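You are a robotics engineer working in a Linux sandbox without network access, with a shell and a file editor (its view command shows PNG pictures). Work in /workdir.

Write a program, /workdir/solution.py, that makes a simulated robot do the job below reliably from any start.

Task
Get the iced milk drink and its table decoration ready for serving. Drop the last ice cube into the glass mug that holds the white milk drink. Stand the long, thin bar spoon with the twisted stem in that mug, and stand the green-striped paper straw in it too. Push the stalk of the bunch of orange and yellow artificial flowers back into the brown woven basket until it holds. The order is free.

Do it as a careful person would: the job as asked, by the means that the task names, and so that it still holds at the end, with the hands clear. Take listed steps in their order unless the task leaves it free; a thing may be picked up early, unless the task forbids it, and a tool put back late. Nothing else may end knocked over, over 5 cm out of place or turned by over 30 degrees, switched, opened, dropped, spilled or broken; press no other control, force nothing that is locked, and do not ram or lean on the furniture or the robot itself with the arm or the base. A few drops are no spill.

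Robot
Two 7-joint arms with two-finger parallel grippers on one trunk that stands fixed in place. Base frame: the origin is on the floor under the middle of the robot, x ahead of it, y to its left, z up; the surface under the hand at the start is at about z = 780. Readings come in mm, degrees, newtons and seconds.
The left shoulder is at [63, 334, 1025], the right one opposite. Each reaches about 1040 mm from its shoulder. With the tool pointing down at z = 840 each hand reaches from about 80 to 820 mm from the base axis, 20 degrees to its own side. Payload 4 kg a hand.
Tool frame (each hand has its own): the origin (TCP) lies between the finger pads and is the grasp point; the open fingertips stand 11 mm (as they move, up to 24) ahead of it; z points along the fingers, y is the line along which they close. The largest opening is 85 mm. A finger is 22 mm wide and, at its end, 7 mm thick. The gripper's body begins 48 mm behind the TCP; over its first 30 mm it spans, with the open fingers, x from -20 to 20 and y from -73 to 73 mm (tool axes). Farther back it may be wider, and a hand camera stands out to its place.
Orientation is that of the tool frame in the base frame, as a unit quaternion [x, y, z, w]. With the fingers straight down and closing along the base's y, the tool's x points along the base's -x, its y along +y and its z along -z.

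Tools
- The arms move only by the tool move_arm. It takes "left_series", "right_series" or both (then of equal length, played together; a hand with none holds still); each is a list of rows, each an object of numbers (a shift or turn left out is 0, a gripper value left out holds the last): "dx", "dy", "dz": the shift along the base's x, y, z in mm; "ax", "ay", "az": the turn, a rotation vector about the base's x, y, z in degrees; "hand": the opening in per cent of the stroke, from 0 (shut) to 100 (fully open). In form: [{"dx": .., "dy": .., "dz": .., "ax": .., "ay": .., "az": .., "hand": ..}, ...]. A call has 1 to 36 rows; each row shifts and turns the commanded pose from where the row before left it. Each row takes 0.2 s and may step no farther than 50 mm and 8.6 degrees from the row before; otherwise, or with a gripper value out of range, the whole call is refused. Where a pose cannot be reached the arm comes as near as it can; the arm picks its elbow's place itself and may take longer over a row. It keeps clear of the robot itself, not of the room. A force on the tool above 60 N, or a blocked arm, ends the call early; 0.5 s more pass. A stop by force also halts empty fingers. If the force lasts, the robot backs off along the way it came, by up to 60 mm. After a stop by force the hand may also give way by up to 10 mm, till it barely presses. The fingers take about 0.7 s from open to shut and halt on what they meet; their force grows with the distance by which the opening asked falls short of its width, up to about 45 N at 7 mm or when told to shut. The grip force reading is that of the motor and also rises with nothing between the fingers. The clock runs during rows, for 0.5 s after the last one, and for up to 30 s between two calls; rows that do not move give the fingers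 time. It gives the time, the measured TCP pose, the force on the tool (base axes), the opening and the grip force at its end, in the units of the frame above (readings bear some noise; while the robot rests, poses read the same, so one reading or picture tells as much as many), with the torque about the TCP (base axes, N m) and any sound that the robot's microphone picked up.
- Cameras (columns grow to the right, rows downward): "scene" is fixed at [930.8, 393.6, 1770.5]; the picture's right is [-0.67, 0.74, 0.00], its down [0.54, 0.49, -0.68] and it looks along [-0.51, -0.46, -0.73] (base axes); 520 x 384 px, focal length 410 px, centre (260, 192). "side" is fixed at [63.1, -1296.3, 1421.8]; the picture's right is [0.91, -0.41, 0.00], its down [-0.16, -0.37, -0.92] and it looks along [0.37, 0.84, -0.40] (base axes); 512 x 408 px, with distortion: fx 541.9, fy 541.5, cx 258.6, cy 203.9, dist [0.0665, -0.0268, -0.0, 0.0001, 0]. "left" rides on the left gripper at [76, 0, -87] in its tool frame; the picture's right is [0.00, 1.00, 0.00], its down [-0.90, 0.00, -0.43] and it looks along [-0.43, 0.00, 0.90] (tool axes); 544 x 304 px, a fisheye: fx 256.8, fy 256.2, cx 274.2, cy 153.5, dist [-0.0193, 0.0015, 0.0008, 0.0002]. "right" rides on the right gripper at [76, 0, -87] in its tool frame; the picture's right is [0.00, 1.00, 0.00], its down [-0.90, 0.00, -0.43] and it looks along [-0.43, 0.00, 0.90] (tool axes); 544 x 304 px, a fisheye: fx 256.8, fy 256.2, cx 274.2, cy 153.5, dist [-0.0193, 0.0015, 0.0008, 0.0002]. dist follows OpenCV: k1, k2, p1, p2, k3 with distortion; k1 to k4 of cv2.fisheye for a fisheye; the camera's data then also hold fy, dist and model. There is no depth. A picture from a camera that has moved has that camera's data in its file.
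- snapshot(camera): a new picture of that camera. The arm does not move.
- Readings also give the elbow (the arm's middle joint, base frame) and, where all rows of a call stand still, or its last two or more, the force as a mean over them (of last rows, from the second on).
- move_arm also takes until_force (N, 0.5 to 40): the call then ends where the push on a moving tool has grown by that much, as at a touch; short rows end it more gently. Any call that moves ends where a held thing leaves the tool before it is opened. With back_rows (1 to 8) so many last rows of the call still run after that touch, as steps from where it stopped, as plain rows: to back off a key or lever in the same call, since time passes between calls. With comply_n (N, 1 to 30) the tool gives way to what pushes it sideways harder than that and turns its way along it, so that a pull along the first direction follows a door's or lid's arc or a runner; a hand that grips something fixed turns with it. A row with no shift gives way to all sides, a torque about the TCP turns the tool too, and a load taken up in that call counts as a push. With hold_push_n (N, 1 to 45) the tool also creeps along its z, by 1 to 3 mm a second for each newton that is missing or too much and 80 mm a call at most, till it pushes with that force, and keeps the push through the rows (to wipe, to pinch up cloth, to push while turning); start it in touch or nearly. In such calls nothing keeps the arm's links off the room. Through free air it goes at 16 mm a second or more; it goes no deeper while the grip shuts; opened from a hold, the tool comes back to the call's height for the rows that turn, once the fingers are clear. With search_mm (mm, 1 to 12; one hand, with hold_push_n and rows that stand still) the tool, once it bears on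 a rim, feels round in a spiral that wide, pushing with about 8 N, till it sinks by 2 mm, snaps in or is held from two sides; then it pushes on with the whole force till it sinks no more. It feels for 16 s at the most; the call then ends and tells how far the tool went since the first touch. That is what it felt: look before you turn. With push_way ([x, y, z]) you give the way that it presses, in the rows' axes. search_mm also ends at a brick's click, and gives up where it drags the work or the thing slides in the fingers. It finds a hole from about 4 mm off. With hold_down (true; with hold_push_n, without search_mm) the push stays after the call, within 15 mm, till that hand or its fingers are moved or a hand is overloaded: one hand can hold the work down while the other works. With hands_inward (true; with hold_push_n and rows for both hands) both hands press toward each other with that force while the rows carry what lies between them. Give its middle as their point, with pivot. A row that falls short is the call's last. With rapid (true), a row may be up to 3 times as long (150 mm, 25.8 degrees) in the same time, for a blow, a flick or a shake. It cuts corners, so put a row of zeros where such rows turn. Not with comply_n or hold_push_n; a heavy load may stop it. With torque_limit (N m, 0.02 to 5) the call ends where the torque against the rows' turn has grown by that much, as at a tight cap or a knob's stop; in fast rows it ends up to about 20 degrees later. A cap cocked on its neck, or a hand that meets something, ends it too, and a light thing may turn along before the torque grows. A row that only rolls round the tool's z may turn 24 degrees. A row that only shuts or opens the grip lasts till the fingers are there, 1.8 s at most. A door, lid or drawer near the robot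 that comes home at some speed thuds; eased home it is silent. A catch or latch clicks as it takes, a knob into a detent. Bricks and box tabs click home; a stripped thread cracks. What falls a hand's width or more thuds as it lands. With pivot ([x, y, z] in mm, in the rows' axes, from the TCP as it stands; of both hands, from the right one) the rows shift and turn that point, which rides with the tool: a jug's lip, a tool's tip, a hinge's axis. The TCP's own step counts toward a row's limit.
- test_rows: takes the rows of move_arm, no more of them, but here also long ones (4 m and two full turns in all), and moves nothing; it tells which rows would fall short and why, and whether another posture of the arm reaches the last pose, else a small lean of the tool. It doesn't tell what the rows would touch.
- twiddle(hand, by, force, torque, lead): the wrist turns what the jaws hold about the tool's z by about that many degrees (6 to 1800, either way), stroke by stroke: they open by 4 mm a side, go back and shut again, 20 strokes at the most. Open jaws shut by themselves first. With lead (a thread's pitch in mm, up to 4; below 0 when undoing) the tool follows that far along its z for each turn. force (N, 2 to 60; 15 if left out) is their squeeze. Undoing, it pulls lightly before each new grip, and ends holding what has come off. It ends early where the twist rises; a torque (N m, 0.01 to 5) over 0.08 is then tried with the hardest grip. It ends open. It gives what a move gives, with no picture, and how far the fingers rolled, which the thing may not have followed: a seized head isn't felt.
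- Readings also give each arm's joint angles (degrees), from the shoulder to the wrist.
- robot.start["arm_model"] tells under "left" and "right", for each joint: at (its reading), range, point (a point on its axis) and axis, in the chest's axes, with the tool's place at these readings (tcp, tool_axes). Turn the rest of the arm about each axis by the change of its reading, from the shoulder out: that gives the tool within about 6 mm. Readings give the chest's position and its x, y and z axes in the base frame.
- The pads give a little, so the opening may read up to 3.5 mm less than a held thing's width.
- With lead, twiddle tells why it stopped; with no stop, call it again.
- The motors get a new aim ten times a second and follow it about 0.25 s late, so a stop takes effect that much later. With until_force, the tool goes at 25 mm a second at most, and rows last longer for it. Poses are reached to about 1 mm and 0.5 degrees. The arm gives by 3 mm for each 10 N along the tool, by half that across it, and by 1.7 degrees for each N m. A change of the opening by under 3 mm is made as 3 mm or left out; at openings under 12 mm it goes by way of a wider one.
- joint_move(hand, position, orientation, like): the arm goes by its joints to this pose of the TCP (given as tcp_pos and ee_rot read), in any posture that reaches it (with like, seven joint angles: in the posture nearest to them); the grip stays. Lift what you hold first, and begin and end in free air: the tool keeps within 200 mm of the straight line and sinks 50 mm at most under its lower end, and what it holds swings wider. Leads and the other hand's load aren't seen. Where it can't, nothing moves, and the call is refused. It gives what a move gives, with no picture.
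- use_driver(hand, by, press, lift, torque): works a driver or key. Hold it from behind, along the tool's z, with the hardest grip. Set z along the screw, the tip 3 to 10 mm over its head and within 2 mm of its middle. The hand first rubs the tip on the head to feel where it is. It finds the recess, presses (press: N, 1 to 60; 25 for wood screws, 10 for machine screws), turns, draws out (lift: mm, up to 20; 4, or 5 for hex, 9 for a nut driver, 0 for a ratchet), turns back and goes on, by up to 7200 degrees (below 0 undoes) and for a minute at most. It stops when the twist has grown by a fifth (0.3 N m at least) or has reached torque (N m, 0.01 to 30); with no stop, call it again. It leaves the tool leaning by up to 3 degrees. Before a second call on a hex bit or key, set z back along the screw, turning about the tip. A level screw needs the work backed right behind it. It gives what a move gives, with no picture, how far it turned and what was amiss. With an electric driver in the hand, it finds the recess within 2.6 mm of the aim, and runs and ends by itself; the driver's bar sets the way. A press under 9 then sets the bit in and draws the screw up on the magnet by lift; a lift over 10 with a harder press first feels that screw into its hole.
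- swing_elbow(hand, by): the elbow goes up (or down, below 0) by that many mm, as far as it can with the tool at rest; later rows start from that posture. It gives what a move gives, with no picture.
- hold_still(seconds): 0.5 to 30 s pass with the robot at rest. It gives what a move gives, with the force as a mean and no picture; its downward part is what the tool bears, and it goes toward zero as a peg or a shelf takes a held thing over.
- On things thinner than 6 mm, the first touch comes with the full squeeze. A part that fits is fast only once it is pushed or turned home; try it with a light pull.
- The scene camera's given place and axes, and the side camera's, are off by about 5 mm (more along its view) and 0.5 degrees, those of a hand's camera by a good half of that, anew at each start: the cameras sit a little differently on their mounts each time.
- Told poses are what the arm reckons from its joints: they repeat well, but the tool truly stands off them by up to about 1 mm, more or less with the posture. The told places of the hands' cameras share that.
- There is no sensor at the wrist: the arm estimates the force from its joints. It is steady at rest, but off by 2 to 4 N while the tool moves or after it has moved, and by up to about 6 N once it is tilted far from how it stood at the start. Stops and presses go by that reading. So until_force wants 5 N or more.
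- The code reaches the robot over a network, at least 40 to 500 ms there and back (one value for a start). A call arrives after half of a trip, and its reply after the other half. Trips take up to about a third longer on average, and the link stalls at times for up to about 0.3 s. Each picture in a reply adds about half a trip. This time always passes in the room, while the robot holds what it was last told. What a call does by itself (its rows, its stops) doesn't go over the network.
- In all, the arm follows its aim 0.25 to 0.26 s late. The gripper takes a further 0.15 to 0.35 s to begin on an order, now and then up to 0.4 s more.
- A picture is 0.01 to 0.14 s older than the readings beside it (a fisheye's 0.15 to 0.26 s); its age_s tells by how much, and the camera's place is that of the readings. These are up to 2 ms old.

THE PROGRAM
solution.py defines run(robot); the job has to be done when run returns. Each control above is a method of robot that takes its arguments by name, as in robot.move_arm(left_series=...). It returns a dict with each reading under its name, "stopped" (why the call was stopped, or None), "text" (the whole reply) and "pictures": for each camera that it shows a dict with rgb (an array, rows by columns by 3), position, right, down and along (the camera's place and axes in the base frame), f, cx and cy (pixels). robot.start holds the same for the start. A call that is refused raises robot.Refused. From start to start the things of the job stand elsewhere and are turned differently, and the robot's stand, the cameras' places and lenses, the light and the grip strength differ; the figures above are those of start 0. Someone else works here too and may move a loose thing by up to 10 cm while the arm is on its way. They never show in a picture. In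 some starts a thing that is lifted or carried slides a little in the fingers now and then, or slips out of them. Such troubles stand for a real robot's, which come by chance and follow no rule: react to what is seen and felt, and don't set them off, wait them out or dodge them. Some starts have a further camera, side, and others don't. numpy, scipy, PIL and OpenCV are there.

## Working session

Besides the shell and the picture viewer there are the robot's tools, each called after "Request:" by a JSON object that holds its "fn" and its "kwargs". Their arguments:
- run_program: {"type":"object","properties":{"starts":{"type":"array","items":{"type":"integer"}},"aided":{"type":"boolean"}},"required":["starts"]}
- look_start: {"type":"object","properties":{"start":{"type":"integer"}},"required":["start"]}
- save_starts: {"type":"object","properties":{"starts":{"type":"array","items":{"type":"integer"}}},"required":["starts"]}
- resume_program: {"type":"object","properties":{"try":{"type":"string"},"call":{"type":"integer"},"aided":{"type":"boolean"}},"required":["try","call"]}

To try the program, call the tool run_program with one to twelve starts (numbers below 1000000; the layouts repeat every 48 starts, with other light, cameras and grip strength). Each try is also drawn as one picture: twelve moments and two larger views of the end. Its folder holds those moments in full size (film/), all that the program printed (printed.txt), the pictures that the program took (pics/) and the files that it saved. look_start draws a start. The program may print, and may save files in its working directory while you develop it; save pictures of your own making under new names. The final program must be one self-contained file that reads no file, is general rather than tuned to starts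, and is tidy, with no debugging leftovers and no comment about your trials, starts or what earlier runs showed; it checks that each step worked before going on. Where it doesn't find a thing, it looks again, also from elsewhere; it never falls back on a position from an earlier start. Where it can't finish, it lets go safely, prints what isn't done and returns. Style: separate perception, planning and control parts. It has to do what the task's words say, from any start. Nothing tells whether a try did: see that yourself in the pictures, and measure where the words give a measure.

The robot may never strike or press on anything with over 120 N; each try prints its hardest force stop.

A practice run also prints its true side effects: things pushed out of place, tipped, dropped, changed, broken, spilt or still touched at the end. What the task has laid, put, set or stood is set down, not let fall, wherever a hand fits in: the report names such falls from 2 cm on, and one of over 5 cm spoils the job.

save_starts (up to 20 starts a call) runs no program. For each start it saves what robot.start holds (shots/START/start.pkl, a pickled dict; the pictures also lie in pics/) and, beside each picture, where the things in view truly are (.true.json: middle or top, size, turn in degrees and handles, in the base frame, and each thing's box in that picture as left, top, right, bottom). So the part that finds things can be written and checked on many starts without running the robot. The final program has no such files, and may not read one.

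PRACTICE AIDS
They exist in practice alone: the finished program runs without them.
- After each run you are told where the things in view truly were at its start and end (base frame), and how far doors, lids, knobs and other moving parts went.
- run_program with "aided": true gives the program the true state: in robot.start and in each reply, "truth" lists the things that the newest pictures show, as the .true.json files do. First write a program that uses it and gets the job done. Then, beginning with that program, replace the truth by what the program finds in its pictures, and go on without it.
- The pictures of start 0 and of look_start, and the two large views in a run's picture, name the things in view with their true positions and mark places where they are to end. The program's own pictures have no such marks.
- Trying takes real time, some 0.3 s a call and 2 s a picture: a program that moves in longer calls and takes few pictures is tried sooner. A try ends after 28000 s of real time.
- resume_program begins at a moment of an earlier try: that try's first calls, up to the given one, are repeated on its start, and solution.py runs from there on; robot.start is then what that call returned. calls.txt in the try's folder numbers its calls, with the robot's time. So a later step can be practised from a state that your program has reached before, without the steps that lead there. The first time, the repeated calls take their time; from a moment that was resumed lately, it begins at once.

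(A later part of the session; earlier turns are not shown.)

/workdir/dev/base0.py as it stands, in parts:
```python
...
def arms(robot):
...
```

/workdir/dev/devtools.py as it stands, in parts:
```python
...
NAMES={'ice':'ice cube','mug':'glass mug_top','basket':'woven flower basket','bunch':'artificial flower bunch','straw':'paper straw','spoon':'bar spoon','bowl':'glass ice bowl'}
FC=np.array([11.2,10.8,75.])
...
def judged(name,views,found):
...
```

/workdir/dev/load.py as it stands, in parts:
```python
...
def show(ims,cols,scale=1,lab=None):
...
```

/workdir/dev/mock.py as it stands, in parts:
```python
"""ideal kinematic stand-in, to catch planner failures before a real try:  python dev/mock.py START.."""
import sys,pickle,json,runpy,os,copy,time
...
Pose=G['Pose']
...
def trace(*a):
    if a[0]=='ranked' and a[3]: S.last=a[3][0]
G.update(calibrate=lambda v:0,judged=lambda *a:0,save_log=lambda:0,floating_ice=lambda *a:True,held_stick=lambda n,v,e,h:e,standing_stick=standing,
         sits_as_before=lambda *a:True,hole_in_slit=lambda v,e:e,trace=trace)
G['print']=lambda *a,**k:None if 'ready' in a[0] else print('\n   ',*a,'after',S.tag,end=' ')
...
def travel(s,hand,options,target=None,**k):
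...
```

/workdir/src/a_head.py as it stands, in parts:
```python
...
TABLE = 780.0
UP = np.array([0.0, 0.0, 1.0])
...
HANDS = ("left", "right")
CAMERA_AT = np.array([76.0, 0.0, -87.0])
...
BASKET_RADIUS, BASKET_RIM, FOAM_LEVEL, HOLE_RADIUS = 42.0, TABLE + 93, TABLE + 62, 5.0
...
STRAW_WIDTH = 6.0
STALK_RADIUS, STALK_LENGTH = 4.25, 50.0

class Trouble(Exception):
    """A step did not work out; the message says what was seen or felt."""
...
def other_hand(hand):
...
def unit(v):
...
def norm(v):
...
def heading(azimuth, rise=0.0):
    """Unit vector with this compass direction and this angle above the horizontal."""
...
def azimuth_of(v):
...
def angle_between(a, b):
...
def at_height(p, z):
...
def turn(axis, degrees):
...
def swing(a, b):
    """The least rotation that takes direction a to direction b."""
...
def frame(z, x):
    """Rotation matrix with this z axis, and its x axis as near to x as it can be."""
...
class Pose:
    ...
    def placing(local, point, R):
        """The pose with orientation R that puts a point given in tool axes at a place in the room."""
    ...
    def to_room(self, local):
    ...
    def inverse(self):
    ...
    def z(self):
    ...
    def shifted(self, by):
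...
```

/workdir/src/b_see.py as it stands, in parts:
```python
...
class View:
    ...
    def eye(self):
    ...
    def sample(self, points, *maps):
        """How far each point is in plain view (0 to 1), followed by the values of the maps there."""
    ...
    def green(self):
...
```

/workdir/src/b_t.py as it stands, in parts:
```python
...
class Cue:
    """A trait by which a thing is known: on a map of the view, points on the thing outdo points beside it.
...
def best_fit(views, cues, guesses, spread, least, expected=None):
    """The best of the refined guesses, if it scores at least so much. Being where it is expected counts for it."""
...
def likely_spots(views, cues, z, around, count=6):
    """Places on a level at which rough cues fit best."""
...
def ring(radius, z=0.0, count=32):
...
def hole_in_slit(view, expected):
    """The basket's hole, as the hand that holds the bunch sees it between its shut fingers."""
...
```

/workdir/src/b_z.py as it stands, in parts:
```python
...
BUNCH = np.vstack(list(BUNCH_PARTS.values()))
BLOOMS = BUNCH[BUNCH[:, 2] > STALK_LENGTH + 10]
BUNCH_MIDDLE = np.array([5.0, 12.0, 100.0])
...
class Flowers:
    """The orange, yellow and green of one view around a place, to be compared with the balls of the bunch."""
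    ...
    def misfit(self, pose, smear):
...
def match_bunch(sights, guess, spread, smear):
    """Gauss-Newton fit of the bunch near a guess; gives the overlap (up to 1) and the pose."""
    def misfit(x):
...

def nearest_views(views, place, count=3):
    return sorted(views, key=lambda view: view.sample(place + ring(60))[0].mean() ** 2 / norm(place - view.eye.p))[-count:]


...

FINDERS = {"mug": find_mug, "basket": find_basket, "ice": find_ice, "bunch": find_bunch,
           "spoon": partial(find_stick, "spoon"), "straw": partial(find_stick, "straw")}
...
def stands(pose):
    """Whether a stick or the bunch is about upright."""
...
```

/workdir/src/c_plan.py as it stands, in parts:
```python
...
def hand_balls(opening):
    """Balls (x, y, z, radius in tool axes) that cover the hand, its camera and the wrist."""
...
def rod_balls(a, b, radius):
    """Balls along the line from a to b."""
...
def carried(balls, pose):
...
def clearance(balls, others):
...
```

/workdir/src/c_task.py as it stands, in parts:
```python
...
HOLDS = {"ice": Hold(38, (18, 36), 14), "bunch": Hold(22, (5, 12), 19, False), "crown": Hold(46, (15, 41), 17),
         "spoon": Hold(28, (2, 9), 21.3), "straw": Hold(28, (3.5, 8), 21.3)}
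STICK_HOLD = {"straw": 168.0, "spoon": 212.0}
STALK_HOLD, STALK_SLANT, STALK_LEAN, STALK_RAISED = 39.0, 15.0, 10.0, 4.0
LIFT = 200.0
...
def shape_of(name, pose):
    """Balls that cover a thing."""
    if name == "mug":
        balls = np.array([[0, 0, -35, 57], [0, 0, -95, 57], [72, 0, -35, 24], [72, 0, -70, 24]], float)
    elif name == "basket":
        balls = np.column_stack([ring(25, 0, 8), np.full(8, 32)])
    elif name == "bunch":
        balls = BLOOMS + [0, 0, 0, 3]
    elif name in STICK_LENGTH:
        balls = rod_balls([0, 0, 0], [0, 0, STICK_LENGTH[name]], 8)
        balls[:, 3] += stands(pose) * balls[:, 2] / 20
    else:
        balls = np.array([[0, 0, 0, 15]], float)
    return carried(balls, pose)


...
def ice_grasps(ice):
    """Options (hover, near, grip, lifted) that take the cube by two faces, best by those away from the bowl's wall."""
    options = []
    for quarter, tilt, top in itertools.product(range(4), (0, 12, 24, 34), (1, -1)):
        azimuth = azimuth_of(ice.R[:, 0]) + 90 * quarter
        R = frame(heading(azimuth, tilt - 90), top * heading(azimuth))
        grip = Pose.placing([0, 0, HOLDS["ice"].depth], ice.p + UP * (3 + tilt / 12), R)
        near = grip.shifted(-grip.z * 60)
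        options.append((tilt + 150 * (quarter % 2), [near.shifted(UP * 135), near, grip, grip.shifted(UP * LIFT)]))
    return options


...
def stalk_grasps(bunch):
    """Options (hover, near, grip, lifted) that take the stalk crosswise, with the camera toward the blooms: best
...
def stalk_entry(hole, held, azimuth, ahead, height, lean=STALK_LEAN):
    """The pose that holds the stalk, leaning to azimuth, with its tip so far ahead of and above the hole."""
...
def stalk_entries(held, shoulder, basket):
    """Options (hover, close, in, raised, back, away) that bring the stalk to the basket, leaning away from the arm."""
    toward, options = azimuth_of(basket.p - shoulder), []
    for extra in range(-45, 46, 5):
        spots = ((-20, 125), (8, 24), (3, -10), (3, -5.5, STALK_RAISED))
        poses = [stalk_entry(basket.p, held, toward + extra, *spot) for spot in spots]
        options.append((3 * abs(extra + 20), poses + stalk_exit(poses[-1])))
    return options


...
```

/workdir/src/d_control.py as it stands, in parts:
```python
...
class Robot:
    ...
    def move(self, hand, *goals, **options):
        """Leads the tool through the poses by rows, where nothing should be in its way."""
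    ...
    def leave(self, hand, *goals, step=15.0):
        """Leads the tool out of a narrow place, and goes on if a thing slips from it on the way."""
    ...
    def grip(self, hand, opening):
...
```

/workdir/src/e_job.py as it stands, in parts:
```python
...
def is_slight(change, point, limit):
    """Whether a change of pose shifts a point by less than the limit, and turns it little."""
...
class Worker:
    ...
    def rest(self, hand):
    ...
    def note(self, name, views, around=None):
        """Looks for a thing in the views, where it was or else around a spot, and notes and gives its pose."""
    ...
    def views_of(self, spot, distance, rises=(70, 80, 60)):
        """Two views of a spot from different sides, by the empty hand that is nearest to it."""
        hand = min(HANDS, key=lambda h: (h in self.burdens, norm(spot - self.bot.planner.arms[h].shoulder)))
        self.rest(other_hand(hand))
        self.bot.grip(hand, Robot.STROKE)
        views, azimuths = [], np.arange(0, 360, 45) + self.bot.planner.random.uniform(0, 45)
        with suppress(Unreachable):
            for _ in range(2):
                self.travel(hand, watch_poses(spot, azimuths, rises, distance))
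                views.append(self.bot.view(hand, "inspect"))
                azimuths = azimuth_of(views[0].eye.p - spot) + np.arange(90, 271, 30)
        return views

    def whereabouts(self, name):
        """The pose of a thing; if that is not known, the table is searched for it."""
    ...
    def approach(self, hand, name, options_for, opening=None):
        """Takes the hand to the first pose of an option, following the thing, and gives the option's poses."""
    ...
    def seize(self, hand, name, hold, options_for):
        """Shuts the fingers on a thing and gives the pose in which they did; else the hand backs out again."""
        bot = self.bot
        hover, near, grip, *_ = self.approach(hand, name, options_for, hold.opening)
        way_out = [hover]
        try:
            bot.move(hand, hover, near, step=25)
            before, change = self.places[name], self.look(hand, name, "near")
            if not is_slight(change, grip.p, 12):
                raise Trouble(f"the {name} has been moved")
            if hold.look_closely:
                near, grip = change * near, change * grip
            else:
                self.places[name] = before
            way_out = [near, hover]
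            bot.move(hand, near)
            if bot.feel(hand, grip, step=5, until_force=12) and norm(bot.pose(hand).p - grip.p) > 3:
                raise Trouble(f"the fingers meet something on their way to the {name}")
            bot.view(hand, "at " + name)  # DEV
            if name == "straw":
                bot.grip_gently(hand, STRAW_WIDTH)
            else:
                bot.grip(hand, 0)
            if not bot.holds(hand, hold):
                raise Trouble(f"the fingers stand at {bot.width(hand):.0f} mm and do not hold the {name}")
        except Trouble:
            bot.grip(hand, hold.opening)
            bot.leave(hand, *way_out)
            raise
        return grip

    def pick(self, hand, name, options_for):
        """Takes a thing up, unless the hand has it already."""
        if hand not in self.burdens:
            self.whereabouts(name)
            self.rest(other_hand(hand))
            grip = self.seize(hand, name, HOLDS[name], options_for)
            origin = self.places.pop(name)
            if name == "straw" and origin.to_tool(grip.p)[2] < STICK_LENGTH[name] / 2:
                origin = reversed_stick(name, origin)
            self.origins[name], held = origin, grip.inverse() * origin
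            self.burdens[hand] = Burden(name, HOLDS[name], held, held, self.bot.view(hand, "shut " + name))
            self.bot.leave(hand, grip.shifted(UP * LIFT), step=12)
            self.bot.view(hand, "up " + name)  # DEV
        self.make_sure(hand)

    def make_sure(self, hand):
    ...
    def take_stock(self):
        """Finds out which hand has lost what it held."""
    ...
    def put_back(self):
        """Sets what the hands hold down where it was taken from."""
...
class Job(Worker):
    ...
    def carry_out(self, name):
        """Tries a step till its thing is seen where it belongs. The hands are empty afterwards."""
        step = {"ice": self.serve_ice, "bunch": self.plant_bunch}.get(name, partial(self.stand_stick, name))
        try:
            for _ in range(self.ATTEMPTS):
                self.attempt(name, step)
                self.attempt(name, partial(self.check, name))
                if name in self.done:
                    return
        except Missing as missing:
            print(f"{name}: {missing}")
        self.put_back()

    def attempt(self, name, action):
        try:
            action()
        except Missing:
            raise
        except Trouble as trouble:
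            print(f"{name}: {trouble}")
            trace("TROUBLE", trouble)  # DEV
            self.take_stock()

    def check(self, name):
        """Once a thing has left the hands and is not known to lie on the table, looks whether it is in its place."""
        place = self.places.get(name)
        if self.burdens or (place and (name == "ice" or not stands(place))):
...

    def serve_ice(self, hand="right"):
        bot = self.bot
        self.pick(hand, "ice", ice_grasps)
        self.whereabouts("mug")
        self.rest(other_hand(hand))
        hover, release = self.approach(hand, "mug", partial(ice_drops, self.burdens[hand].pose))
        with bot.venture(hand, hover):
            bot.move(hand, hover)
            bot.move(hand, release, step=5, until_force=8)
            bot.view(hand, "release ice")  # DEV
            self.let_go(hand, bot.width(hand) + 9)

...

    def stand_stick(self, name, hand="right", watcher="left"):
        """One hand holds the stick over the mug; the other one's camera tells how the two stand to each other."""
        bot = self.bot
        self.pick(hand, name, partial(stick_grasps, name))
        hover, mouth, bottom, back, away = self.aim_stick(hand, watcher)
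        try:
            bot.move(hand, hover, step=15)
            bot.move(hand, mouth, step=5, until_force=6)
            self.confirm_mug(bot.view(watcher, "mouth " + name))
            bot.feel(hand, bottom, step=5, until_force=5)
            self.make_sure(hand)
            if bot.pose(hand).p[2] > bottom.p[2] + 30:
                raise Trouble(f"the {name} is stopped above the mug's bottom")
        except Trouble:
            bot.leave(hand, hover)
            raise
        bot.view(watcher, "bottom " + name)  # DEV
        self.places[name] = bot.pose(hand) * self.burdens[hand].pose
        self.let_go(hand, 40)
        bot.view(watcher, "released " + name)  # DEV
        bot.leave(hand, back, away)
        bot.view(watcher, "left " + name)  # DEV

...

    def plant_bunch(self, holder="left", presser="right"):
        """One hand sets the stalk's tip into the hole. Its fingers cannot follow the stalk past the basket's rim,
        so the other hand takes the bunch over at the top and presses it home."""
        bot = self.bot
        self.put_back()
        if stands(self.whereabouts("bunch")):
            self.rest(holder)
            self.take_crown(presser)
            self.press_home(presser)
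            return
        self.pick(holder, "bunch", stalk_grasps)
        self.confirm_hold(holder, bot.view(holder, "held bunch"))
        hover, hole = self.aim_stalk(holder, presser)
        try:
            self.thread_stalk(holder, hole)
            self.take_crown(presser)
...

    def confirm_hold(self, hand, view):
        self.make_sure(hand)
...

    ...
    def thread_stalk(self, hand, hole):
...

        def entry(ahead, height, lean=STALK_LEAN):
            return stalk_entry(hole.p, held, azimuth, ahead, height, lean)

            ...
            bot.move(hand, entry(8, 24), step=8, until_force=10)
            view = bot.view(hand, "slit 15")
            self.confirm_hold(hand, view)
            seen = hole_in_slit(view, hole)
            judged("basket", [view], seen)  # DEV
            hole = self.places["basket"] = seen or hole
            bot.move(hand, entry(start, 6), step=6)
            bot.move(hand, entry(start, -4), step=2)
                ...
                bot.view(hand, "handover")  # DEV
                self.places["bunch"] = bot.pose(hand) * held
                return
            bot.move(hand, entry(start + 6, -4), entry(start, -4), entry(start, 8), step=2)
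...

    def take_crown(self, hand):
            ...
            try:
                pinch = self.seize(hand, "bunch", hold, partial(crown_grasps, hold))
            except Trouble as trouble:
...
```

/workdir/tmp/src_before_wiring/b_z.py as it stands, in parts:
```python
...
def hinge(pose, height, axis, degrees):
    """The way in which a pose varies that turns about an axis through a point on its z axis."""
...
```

View /workdir/tmp/m.png

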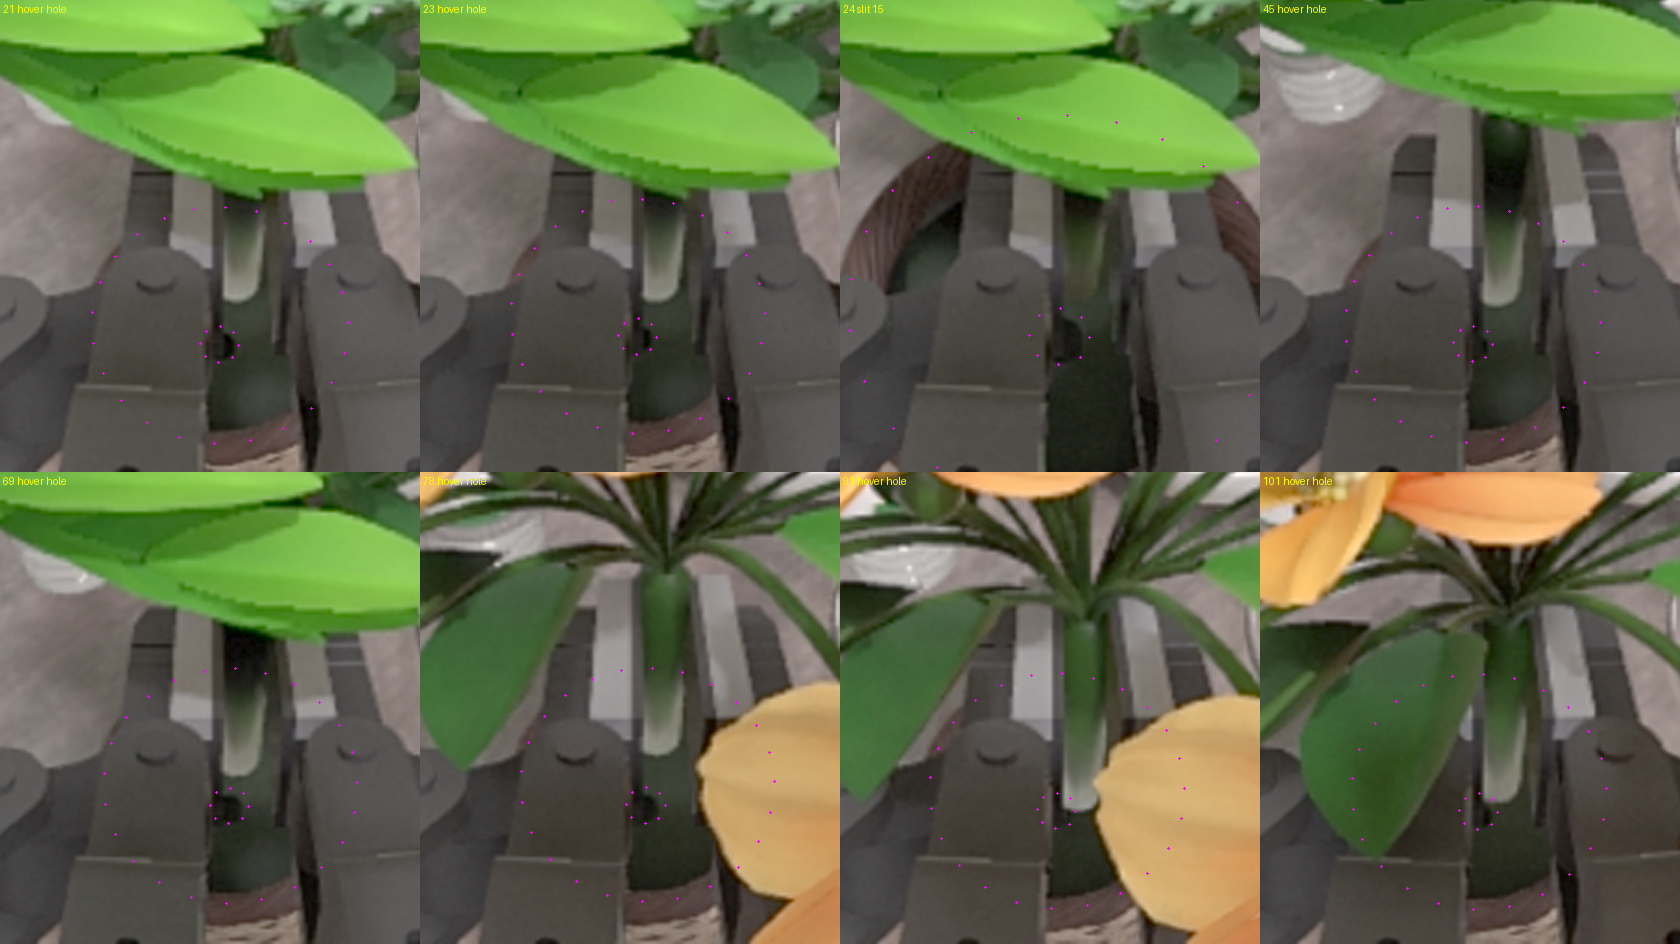

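```bash
cd /workdir; n=$(grep -n "left the tool" runs/051_start106/trace.txt | head -1 | cut -d: -f1); sed -n "$((n-16)),$((n+4))p" runs/051_start106/trace.txt | sed -E 's/ q \[[^]]*\]//' | cut -c1-150; python - <<'E'
exec(open('/workdir/dev/load.py').read())
L=pickle.load(open('runs/051_start106/log.pkl','rb')); ims=[];lab=[]
for k,e in enumerate(L):
    t=e['truth'].get(NAMES['bunch'])
    if 33<k<44: print(k,e['hand'],e['tag'],t and (t['centre'],t['yaw'],t['tilt'],t['foot_top_z']))
for k in (35,36,37,38): ims.append(L[k]['picture']['rgb']); lab.append(f"{k} {L[k]['tag']}")
show(ims,2,1.3,lab)
E
```

```text
    view 35 right at bunch
[281.1] rows right 1 p [796.9, -181.6, 987.8] F [2.9, -1.0, 1.7] w 37.6 41.1
[282.8] rows right 1 p [795.9, -180.7, 987.7] F [2.2, -0.4, 2.3] w 43.9 0.5
[284.2] rows right 4 p [789.2, -220.0, 1018.7] F [2.1, 0.1, 1.7] w 43.9 0.1
[285.9] rows right 5 p [782.1, -250.7, 1069.9] F [2.0, 0.0, 1.2] w 43.9 0.1
    ranked right 4 [(0, 30), (0, 30), (0, 30), (0, 30)]
[288.6] hop right p [770.9, -389.2, 1168.5] F [1.1, 0.9, -0.7] w 43.9 0.0
[290.7] hop right p [663.8, -471.2, 1201.0] F [-0.6, 1.3, 1.2] w 43.9 0.1
[294.3] hop right p [329.7, -500.0, 1149.5] F [1.8, 0.2, 1.8] w 43.9 0.1
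[295.5] rows left 2 p [786.8, -152.9, 912.1] F [-0.4, -0.7, 0.1] w 8.8 41.8
[297.6] rows left 7 p [781.5, -140.2, 1013.3] F [-0.6, -0.1, -0.6] w 8.8 42.2
    TROUBLE the fingers stand at 38 mm and do not hold the bunch
    ranked left 12 [(7, 46), (7, 46), (7, 47), (7, 47)]
[302.1] hop left p [697.1, 86.1, 975.5] F [-0.6, 0.4, 0.2] w 8.8 41.4
[304.6] hop left p [525.6, 249.6, 1022.2] F [-1.5, -0.7, -0.4] w 8.8 41.9
[311.0] rows left 13 {'until_force': 12} p [526.2, 249.6, 876.5] F [-0.7, -0.5, 1.1] w 2.3 1.6
[311.5] rows left 13 {'until_force': 12} p [526.2, 249.6, 876.5] F [-0.7, -0.5, 1.1] w 0.0 34.4 stopped in row 1 (left hand): the held thing left the 
    view 36 left put back
[313.9] rows left 1 p [526.2, 249.6, 876.5] F [-0.7, -0.5, 1.1] w 22.0 0.1
[315.9] rows left 7 p [492.1, 333.7, 864.5] F [-1.6, 0.0, 0.6] w 22.0 0.0
[318.5] rows left 10 p [492.4, 333.6, 1004.7] F [-0.6, 0.4, 0.4] w 22.0 0.1
34 right near bunch ([789.0, -179.0, 911.0], -91.0, 11, [818.0, 1004.0])
35 right at bunch ([789.0, -180.0, 911.0], -91.0, 11, [818.0, 1004.0])
36 left put back ([490.0, 110.0, 835.0], 125.0, 140, [714.0, 957.0])
37 left inspect ([490.0, 110.0, 835.0], 125.0, 140, [714.0, 957.0])
38 left inspect ([490.0, 110.0, 835.0], 125.0, 140, [714.0, 957.0])
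39 left inspect ([490.0, 110.0, 835.0], 125.0, 140, [714.0, 957.0])
40 left inspect ([490.0, 110.0, 835.0], 125.0, 140, [714.0, 957.0])
41 left inspect ([490.0, 110.0, 835.0], 125.0, 140, [714.0, 957.0])
42 left inspect ([490.0, 110.0, 835.0], 125.0, 140, [714.0, 957.0])
43 left inspect ([490.0, 110.0, 835.0], 125.0, 140, [714.0, 957.0])
```

View /workdir/tmp/m.png

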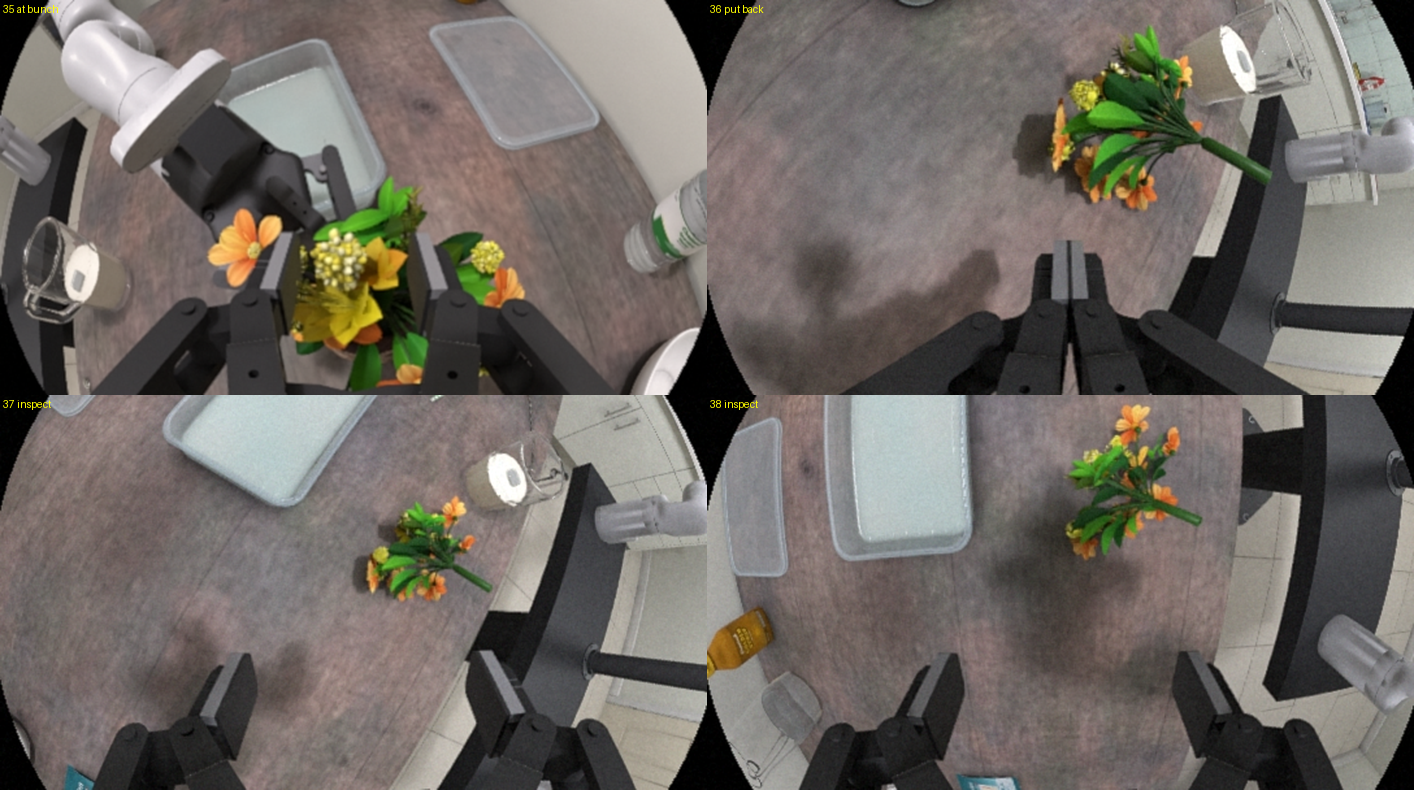

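```bash
cd /workdir; cp -r src tmp/src_052; python - <<'E'
import re
def sub(f,a,b):
    s=open(f).read(); assert s.count(a)==1,(f,a,s.count(a)); open(f,'w').write(s.replace(a,b))
f='src/b_z.py'
s=open(f).read()
i=s.index('def nearest_views'); j=s.index('FINDERS = {')
s=s[:i]+'''def sights_of(views, pose, pitch, count=3):
    """What the views show of the bunch that have most of it, and from nearest by."""
    middle = pose.to_room(BUNCH_MIDDLE)
    views = sorted(views, key=lambda view: view.sample(middle + ring(60))[0].mean() ** 2 / norm(middle - view.eye.p))
    return [Flowers(view, middle, pitch) for view in views[-count:]]


def bunch_spread(pose, views):
    """The changes by which the bunch varies: about its tip where it stands, on the table's level where it rests on
    its tip, else in every way. One view alone does not tell how high it is."""
    rise = 4 if len(views) > 1 else 0.02
    if stands(pose):
        return np.diag([4, 4, rise, 4, 4, 4])
    if pose.p[2] > TABLE + 15:
        return np.vstack([np.diag([15, 15, rise, 0, 0, 0])[:3], *(hinge(pose, 80, axis, 8) for axis in np.eye(3))])
    return np.vstack([np.diag([15, 15, 1, 0, 0, 0])[:3], hinge(pose, 80, UP, 10), hinge(pose, 0, pose.z, 8),
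                      hinge(pose, 0, unit(np.cross(pose.z, UP)), 2)])


def follow_bunch(views, pose, least, spread=bunch_spread):
    """The bunch near a pose, if the views bear it out."""
    for pitch, smear in ((6, 9), (3, 0)):
        score, pose = match_bunch(sights_of(views, pose, pitch), pose, spread(pose, views), smear)
    best_fit.fits = [(score, pose)]  # DEV
    return pose if score >= least else None


def resting_bunch(middle, azimuth, roll, rise=None):
    """The bunch on the table, its stalk rising so much to the blooms; if not given, it rests on the stalk's tip."""
    if rise is None:
        rise = np.degrees(np.arctan2(BLOOMS[:, 3] - BLOOMS[:, :3] @ heading(roll) - STALK_RADIUS, BLOOMS[:, 2])).max()
    R = frame(heading(azimuth, rise), UP) @ turn(UP, -roll)
    return Pose(at_height(middle - R @ BUNCH_MIDDLE, TABLE + (BUNCH[:, 3] - BUNCH[:, :3] @ R[2]).max() - 1), R)


def standing_bunch(middle, yaw):
    """The pose in which the bunch stands in the basket."""
    return Pose(at_height(middle - turn(UP, yaw) @ BUNCH_MIDDLE, FOAM_LEVEL - 36), turn(UP, yaw))


def find_bunch(views, around, expected):
    """The bunch is a heap of orange, yellow and green. It lies on the table, with its stalk down or up, or stands
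    in the basket."""
    found = expected and follow_bunch(views, expected, 0.72)
    if found:
        return found
    rough = [Cue(name, [np.vstack([ring(20, 0, 6), ring(45, 0, 10)])], None, 0.3) for name in ("bloom", "leaf")]
    angles, fits = range(0, 360, 30), []
    starts = [[resting_bunch(spot, azimuth, roll, rise) for azimuth in angles for roll in angles for rise in rises]
              for spot in likely_spots(views, rough, TABLE + 60, around, 2) for rises in ([None], [-5, -35, -65])]
    starts += [[standing_bunch(spot, yaw) for yaw in angles]
               for spot in likely_spots(views, rough, FOAM_LEVEL + 65, around, 1) if len(views) > 1]
    for guesses in starts:
        sights = sights_of(views, guesses[0], 9)
        guesses.sort(key=lambda pose: sum((sight.misfit(pose, 12) ** 2).sum() for sight in sights))
        fits += [match_bunch(sights, pose, bunch_spread(pose, views), 9) for pose in guesses[:6]]
    find_bunch.fits = sorted(fits, key=lambda fit: -fit[0])  # DEV
    _, pose = max(fits, key=lambda fit: fit[0], default=(0, None))
    return pose and follow_bunch(views, pose, 0.7)


def bunch_in_hand(view, held):
    """How the bunch sits in the hand that holds its stalk: it may swing, twist and slide between the pads."""
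    across = view.tool.R[:, 1]

    def spread(pose, _):
        return np.array([hinge(pose, STALK_HOLD, across, 6), hinge(pose, STALK_HOLD, pose.z, 6),
                         [*(3 * pose.z), 0, 0, 0], [*(2 * np.cross(across, pose.z)), 0, 0, 0]])

    found = follow_bunch([view], view.tool * held, 0.62, spread)
    return found and view.tool.inverse() * found


'''+s[j:]
open(f,'w').write(s)
sub('src/a_head.py','STALK_RADIUS, STALK_LENGTH = 4.25, 50.0','STALK_RADIUS, STALK_LENGTH, STALK_HOLD = 4.25, 50.0, 39.0')
f='src/c_task.py'
sub(f,'STALK_HOLD, STALK_SLANT, STALK_LEAN, STALK_RAISED = 39.0, 15.0, 10.0, 4.0','STALK_SLANT, STALK_LEAN, STALK_RAISED = 15.0, 10.0, 4.0')
sub(f,'''        balls = np.array([[0, 0, -35, 57], [0, 0, -95, 57], [72, 0, -35, 24], [72, 0, -70, 24]], float)
''','''        body = [[0, 0, -depth, 53 - depth / 9] for depth in (35, 60, 85, 110)] + [[72, 0, -35, 24], [72, 0, -70, 24]]
        balls = np.vstack([body, np.column_stack([ring(33, -8, 10), np.full(10, 18)])])
''')
sub(f,'''    """Options (hover, near, grip, lifted) that take the cube by two faces, best by those away from the bowl's wall."""
    options = []
    for quarter, tilt, top in itertools.product(range(4), (0, 12, 24, 34), (1, -1)):''','''    """Options (hover, near, grip, raised, hover) that take the cube by two faces, best by those away from the bowl's
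    wall, and with a hand that does not lean far over that wall."""
    options = []
    for quarter, tilt, top in itertools.product(range(4), (0, 12, 24, 34, 45, 56), (1, -1)):''')
sub(f,'''        options.append((tilt + 150 * (quarter % 2), [near.shifted(UP * 135), near, grip, grip.shifted(UP * LIFT)]))''',
'''        hover = near.shifted(UP * 135)
        cost = tilt + 150 * (quarter % 2) + (quarter > 0) * 15 * max(0, tilt - 34)
        options.append((cost, [hover, near, grip, grip.shifted(UP * 45), hover]))''')
sub(f,'''        options.append((3 * abs(extra + 20), poses''','''        options.append((3 * abs(extra + 20 * np.sign(shoulder[1])), poses''')
f='src/e_job.py'
sub(f,'''        """Shuts the fingers on a thing and gives the pose in which they did; else the hand backs out again."""
        bot = self.bot
        hover, near, grip, *_ = self.approach(hand, name, options_for, hold.opening)''','''        """Shuts the fingers on a thing and gives the pose in which they did, and those that follow it; else the hand
        backs out again."""
        bot = self.bot
        hover, near, grip, *onward = self.approach(hand, name, options_for, hold.opening)''')
sub(f,'''                near, grip = change * near, change * grip
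''','''                near, grip, *onward = (change * pose for pose in (near, grip, *onward))
''')
sub(f,'''            raise
        return grip
''','''            raise
        return grip, onward
''')
sub(f,'grip = self.seize(hand, name, HOLDS[name], options_for)','grip, lift = self.seize(hand, name, HOLDS[name], options_for)')
sub(f,'self.bot.leave(hand, grip.shifted(UP * LIFT), step=12)','self.bot.leave(hand, *lift, step=12)')
sub(f,'pinch = self.seize(hand, "bunch", hold','pinch, _ = self.seize(hand, "bunch", hold')
sub(f,'''        step = {"ice": self.serve_ice, "bunch": self.plant_bunch}.get(name, partial(self.stand_stick, name))
        try:
            for _ in range(self.ATTEMPTS):
                self.attempt(name, step)
                self.attempt(name, partial(self.check, name))
                if name in self.done:
                    return
        except Missing as missing:
            print(f"{name}: {missing}")
        self.put_back()

    def attempt(self, name, action):
        try:
            action()
''','''        step = {"ice": self.serve_ice, "bunch": self.plant_bunch}.get(name, partial(self.stand_stick, name))
        hands = HANDS if name == "bunch" else HANDS[::-1]
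        try:
            for _ in range(self.ATTEMPTS):
                if isinstance(self.attempt(name, step, *hands), Unreachable):
                    self.put_back()
                    hands = hands[::-1]
                self.attempt(name, self.check, name)
                if name in self.done:
                    return
        except Missing as missing:
            print(f"{name}: {missing}")
        self.put_back()

    def attempt(self, name, action, *arguments):
        """Gives the trouble that the action has run into, if any."""
        try:
            action(*arguments)
''')
sub(f,'''            self.take_stock()

    def check''','''            self.take_stock()
            return trouble
        return None

    def check''')
sub(f,'''    def serve_ice(self, hand="right"):''','''    def serve_ice(self, hand, idle):''')
sub(f,'''        self.rest(other_hand(hand))
        hover, release''','''        self.rest(idle)
        hover, release''')
sub(f,'def stand_stick(self, name, hand="right", watcher="left"):','def stand_stick(self, name, hand, watcher):')
sub(f,'def plant_bunch(self, holder="left", presser="right"):','def plant_bunch(self, holder, presser):')
sub(f,'''        self.confirm_hold(holder, bot.view(holder, "held bunch"))
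''','''        self.follow_hold(holder, bot.view(holder, "held bunch"))
''')
s=open(f).read()
i=s.index('    def confirm_hold'); j=s.index('        def entry(ahead')
s=s[:i]+'''    def follow_hold(self, hand, view):
        """Notes how far the bunch has slid between the pads since they shut."""
        self.make_sure(hand)
        burden = self.burdens[hand]
        first, now = bunch_in_hand(burden.first_view, burden.first_pose), bunch_in_hand(view, burden.pose)
        change = first and now and now * first.inverse()
        trace("followed", change and (np.round(change.to_room(burden.first_pose.p) - burden.first_pose.p, 1), np.round(Rotation.from_matrix(change.R).as_rotvec(degrees=True))), best_fit.fits[0][0])  # DEV
        if not (change and is_slight(change, burden.first_pose.p, 7)):
            raise Trouble("the bunch has turned between the fingers")
        burden.pose = change * burden.first_pose

    def peek_at_hole(self, hand, expected):
        """Looks for the hole between the fingers that hold the bunch; a step aside may bring it into view."""
        start = self.bot.aim[hand]
        for aside in (0, 5, -5):
            self.bot.move(hand, start.shifted(start.R[:, 1] * aside))
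            view = self.bot.view(hand, "hover hole")
            self.follow_hold(hand, view)
            hole = hole_in_slit(view, expected)
            judged("basket", [view], hole)  # DEV
            if hole:
                return hole
        return None

    def aim_stalk(self, hand, helper):
        """Brings the stalk over the basket; gives the hand's pose there and the hole's."""
        shoulder, inspected = self.bot.planner.arms[hand].shoulder, False
        for _ in range(4):
            basket = self.whereabouts("basket")
            self.rest(helper)
            hover = self.travel(hand, stalk_entries(self.burdens[hand].pose, shoulder, basket), "basket")[0]
            hole = self.peek_at_hole(hand, basket)
            if hole or inspected:
                return hover, hole or basket
            found = self.note("basket", self.views_of(basket.p, 300))
            inspected = found and norm(found.p - basket.p) < 8
        raise Trouble("the basket does not stay in one place")

    def thread_stalk(self, hand, hole):
        """Sets the leaning stalk's tip on the near edge of the hole and slides it forward, so that it drops in.
        If it does not, it slides back, as it has dragged the light basket along, and starts from another spot."""
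        bot, burden = self.bot, self.burdens[hand]
        azimuth = azimuth_of(bot.aim[hand].z)

'''+s[j:]
open(f,'w').write(s)
sub(f,'return stalk_entry(hole.p, held, azimuth, ahead, height, lean)','return stalk_entry(hole.p, burden.pose, azimuth, ahead, height, lean)')
sub(f,'''            view = bot.view(hand, "slit 15")
            self.confirm_hold(hand, view)
            seen = hole_in_slit(view, hole)
            judged("basket", [view], seen)  # DEV
            hole = self.places["basket"] = seen or hole
''','''            hole = self.places["basket"] = self.peek_at_hole(hand, hole) or hole
''')
sub(f,'self.places["bunch"] = bot.pose(hand) * held\n                return','self.places["bunch"] = bot.pose(hand) * burden.pose\n                return')
sub('dev/mock.py','sits_as_before=lambda *a:True','bunch_in_hand=lambda v,h:h')
sub('dev/mock.py',"G.update(calibrate","G['best_fit'].fits=[(1,0)]\nG.update(calibrate")
E
dev/b.sh dev; python - <<'E'
exec(open('/workdir/dev/load.py').read())
import time
V=views_of('runs/051_start106')
for ks in ((37,38),(39,40),(41,42),(43,44)):
    vs=[V[k] for k in ks]; t0=time.time(); f=find_bunch(vs,np.array([520,200,840.]),None)
    print(ks,round(time.time()-t0,1),[(round(s,2),round(angle_between(p.z,UP))) for s,p in find_bunch.fits[:5]],round(best_fit.fits[0][0],2), f and (f.to_room(FC).round(1),round(angle_between(f.z,UP)),round(azimuth_of(f.R@turn(UP,102.5)[:,0])),f.p.round(1)))
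    if f: print([ (round(c),round(azimuth_of(-(f.inverse()*p[2]).z)),p[2].z.round(2)) for c,p in sorted(stalk_grasps(f),key=lambda o:o[0])[:6]])
E
```

```text
(37, 38) 3.6 [(np.float32(0.85), 142), (np.float32(0.83), 136), (np.float32(0.72), 162), (np.float32(0.72), 169), (np.float32(0.7), 156)] 0.85 (array([489.2, 107.9, 835.3]), 141, 127, array([457.1, 128.5, 901.8]))
[]
(39, 40) 3.5 [(np.float32(0.84), 142), (np.float32(0.78), 152), (np.float32(0.73), 172), (np.float32(0.71), 163), (np.float32(0.7), 162)] 0.85 (array([487.8, 108.1, 832.9]), 140, 126, array([455.1, 129.1, 898.9]))
[]
(41, 42) 3.3 [(np.float32(0.85), 139), (np.float32(0.85), 138), (np.float32(0.85), 143), (np.float32(0.85), 136), (np.float32(0.85), 138)] 0.87 (array([490.4, 109.6, 838.8]), 140, 125, array([457. , 129.9, 904.6]))
[]
(43, 44) 2.6 [(np.float32(0.0), 11), (np.float32(0.0), 9), (np.float32(0.0), 14), (np.float32(0.0), 45), (np.float32(0.0), 11)] 0.0 None
```

```bash
cd /workdir; python - <<'E'
exec(open('/workdir/dev/load.py').read())
from scipy.spatial import ConvexHull
rng=np.random.default_rng(0)
com=np.array([5,10,85.])
def h(d): return ((BUNCH[:,:3]-com)@d+BUNCH[:,3]).max()
mins=[]
for d in unit(rng.normal(size=(600,3))):
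    step=.05
    while step>.002:
        c=unit(d+rng.normal(size=(40,3))*step); v=((BUNCH[:,:3]-com)@c.T+BUNCH[:,3:]).max(0)
        if v.min()<h(d)-1e-4: d=c[v.argmin()]
        else: step*=.6
    for m in mins:
        if angle_between(m[0],d)<7: m[1]+=1; break
    else: mins.append([d,1])
for d,n in sorted(mins,key=lambda m:-m[1]):
    if n<4: continue
    R=swing(d,-UP); P=Pose(at_height([500,200],TABLE+(BUNCH[:,3]-BUNCH[:,:3]@R[2]).max()),R)
    best=[]
    for around in range(-180,180,10):
        out=heading(around); Rg=frame(-turn(np.cross(out,UP),STALK_SLANT)@out,UP); grip=Pose.placing([0,0,19],UP*39,Rg)
        hand=clearance(carried(hand_balls(22),grip),BLOOMS); sight=clearance(rod_balls(grip.to_room(CAMERA_AT),out*10,0),BLOOMS)
        g=P*grip; b=carried(hand_balls(22),g); low=(b[:,2]-b[:,3]).min()-TABLE
        if low>0: best.append((round(12*max(0,5-hand)+20*np.clip(10-sight,0,5)+20*(1+g.z[2])),around,round(g.z[2],2),round(low),round(hand),round(sight)))
    print(n,'tilt',round(angle_between(P.z,UP)),'up',round(azimuth_of(R[2])),'h',round(h(d)),'tip',round(P.p[2]-TABLE),[tuple(map(float,b)) for b in sorted(best)[:2]])
V=views_of('runs/051_start106'); f=find_bunch(V[41:43],np.array([520,200,840.]),None); print(azimuth_of(f.R[2]))
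E
```

```text
143 tilt 142 up -105 h 52 tip 125 [(12.0, -120.0, -0.38, 40.0, 8.0, 13.0), (13.0, -130.0, -0.34, 36.0, 8.0, 16.0)]
98 tilt 52 up -64 h 49 tip 2 [(2.0, -80.0, -0.89, 18.0, 7.0, 15.0), (2.0, -70.0, -0.92, 20.0, 6.0, 15.0)]
77 tilt 63 up 58 h 51 tip 2 [(228.0, 50.0, -0.97, 14.0, -9.0, 7.0), (231.0, 100.0, -0.76, 6.0, -6.0, -9.0)]
65 tilt 63 up 102 h 48 tip 2 [(209.0, 140.0, -0.8, 7.0, -4.0, -1.0), (222.0, 150.0, -0.7, 4.0, -5.0, -1.0)]
64 tilt 46 up -135 h 53 tip 1 [(2.0, -130.0, -0.88, 23.0, 8.0, 16.0), (3.0, -120.0, -0.85, 21.0, 8.0, 13.0)]
48 tilt 151 up 32 h 58 tip 127 [(243.0, 50.0, -0.23, 16.0, -9.0, 7.0), (263.0, -20.0, -0.06, 1.0, -7.0, -2.0)]
38 tilt 54 up -32 h 51 tip 2 [(2.0, -50.0, -0.89, 17.0, 6.0, 11.0), (3.0, -60.0, -0.84, 14.0, 6.0, 11.0)]
25 tilt 132 up 100 h 62 tip 112 [(218.0, 140.0, -0.37, 41.0, -4.0, -1.0), (230.0, 150.0, -0.28, 33.0, -5.0, -1.0)]
23 tilt 52 up 144 h 56 tip 2 [(144.0, -150.0, -0.46, 7.0, 2.0, 2.0), (166.0, -160.0, -0.58, 9.0, 0.0, -3.0)]
10 tilt 144 up 49 h 59 tip 121 [(240.0, 50.0, -0.36, 30.0, -9.0, 7.0), (244.0, 100.0, -0.15, 10.0, -6.0, -9.0)]
5 tilt 54 up 132 h 56 tip 2 [(168.0, -160.0, -0.44, 6.0, 0.0, -3.0), (176.0, -170.0, -0.57, 8.0, -1.0, -4.0)]
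-105.54455512856632
```

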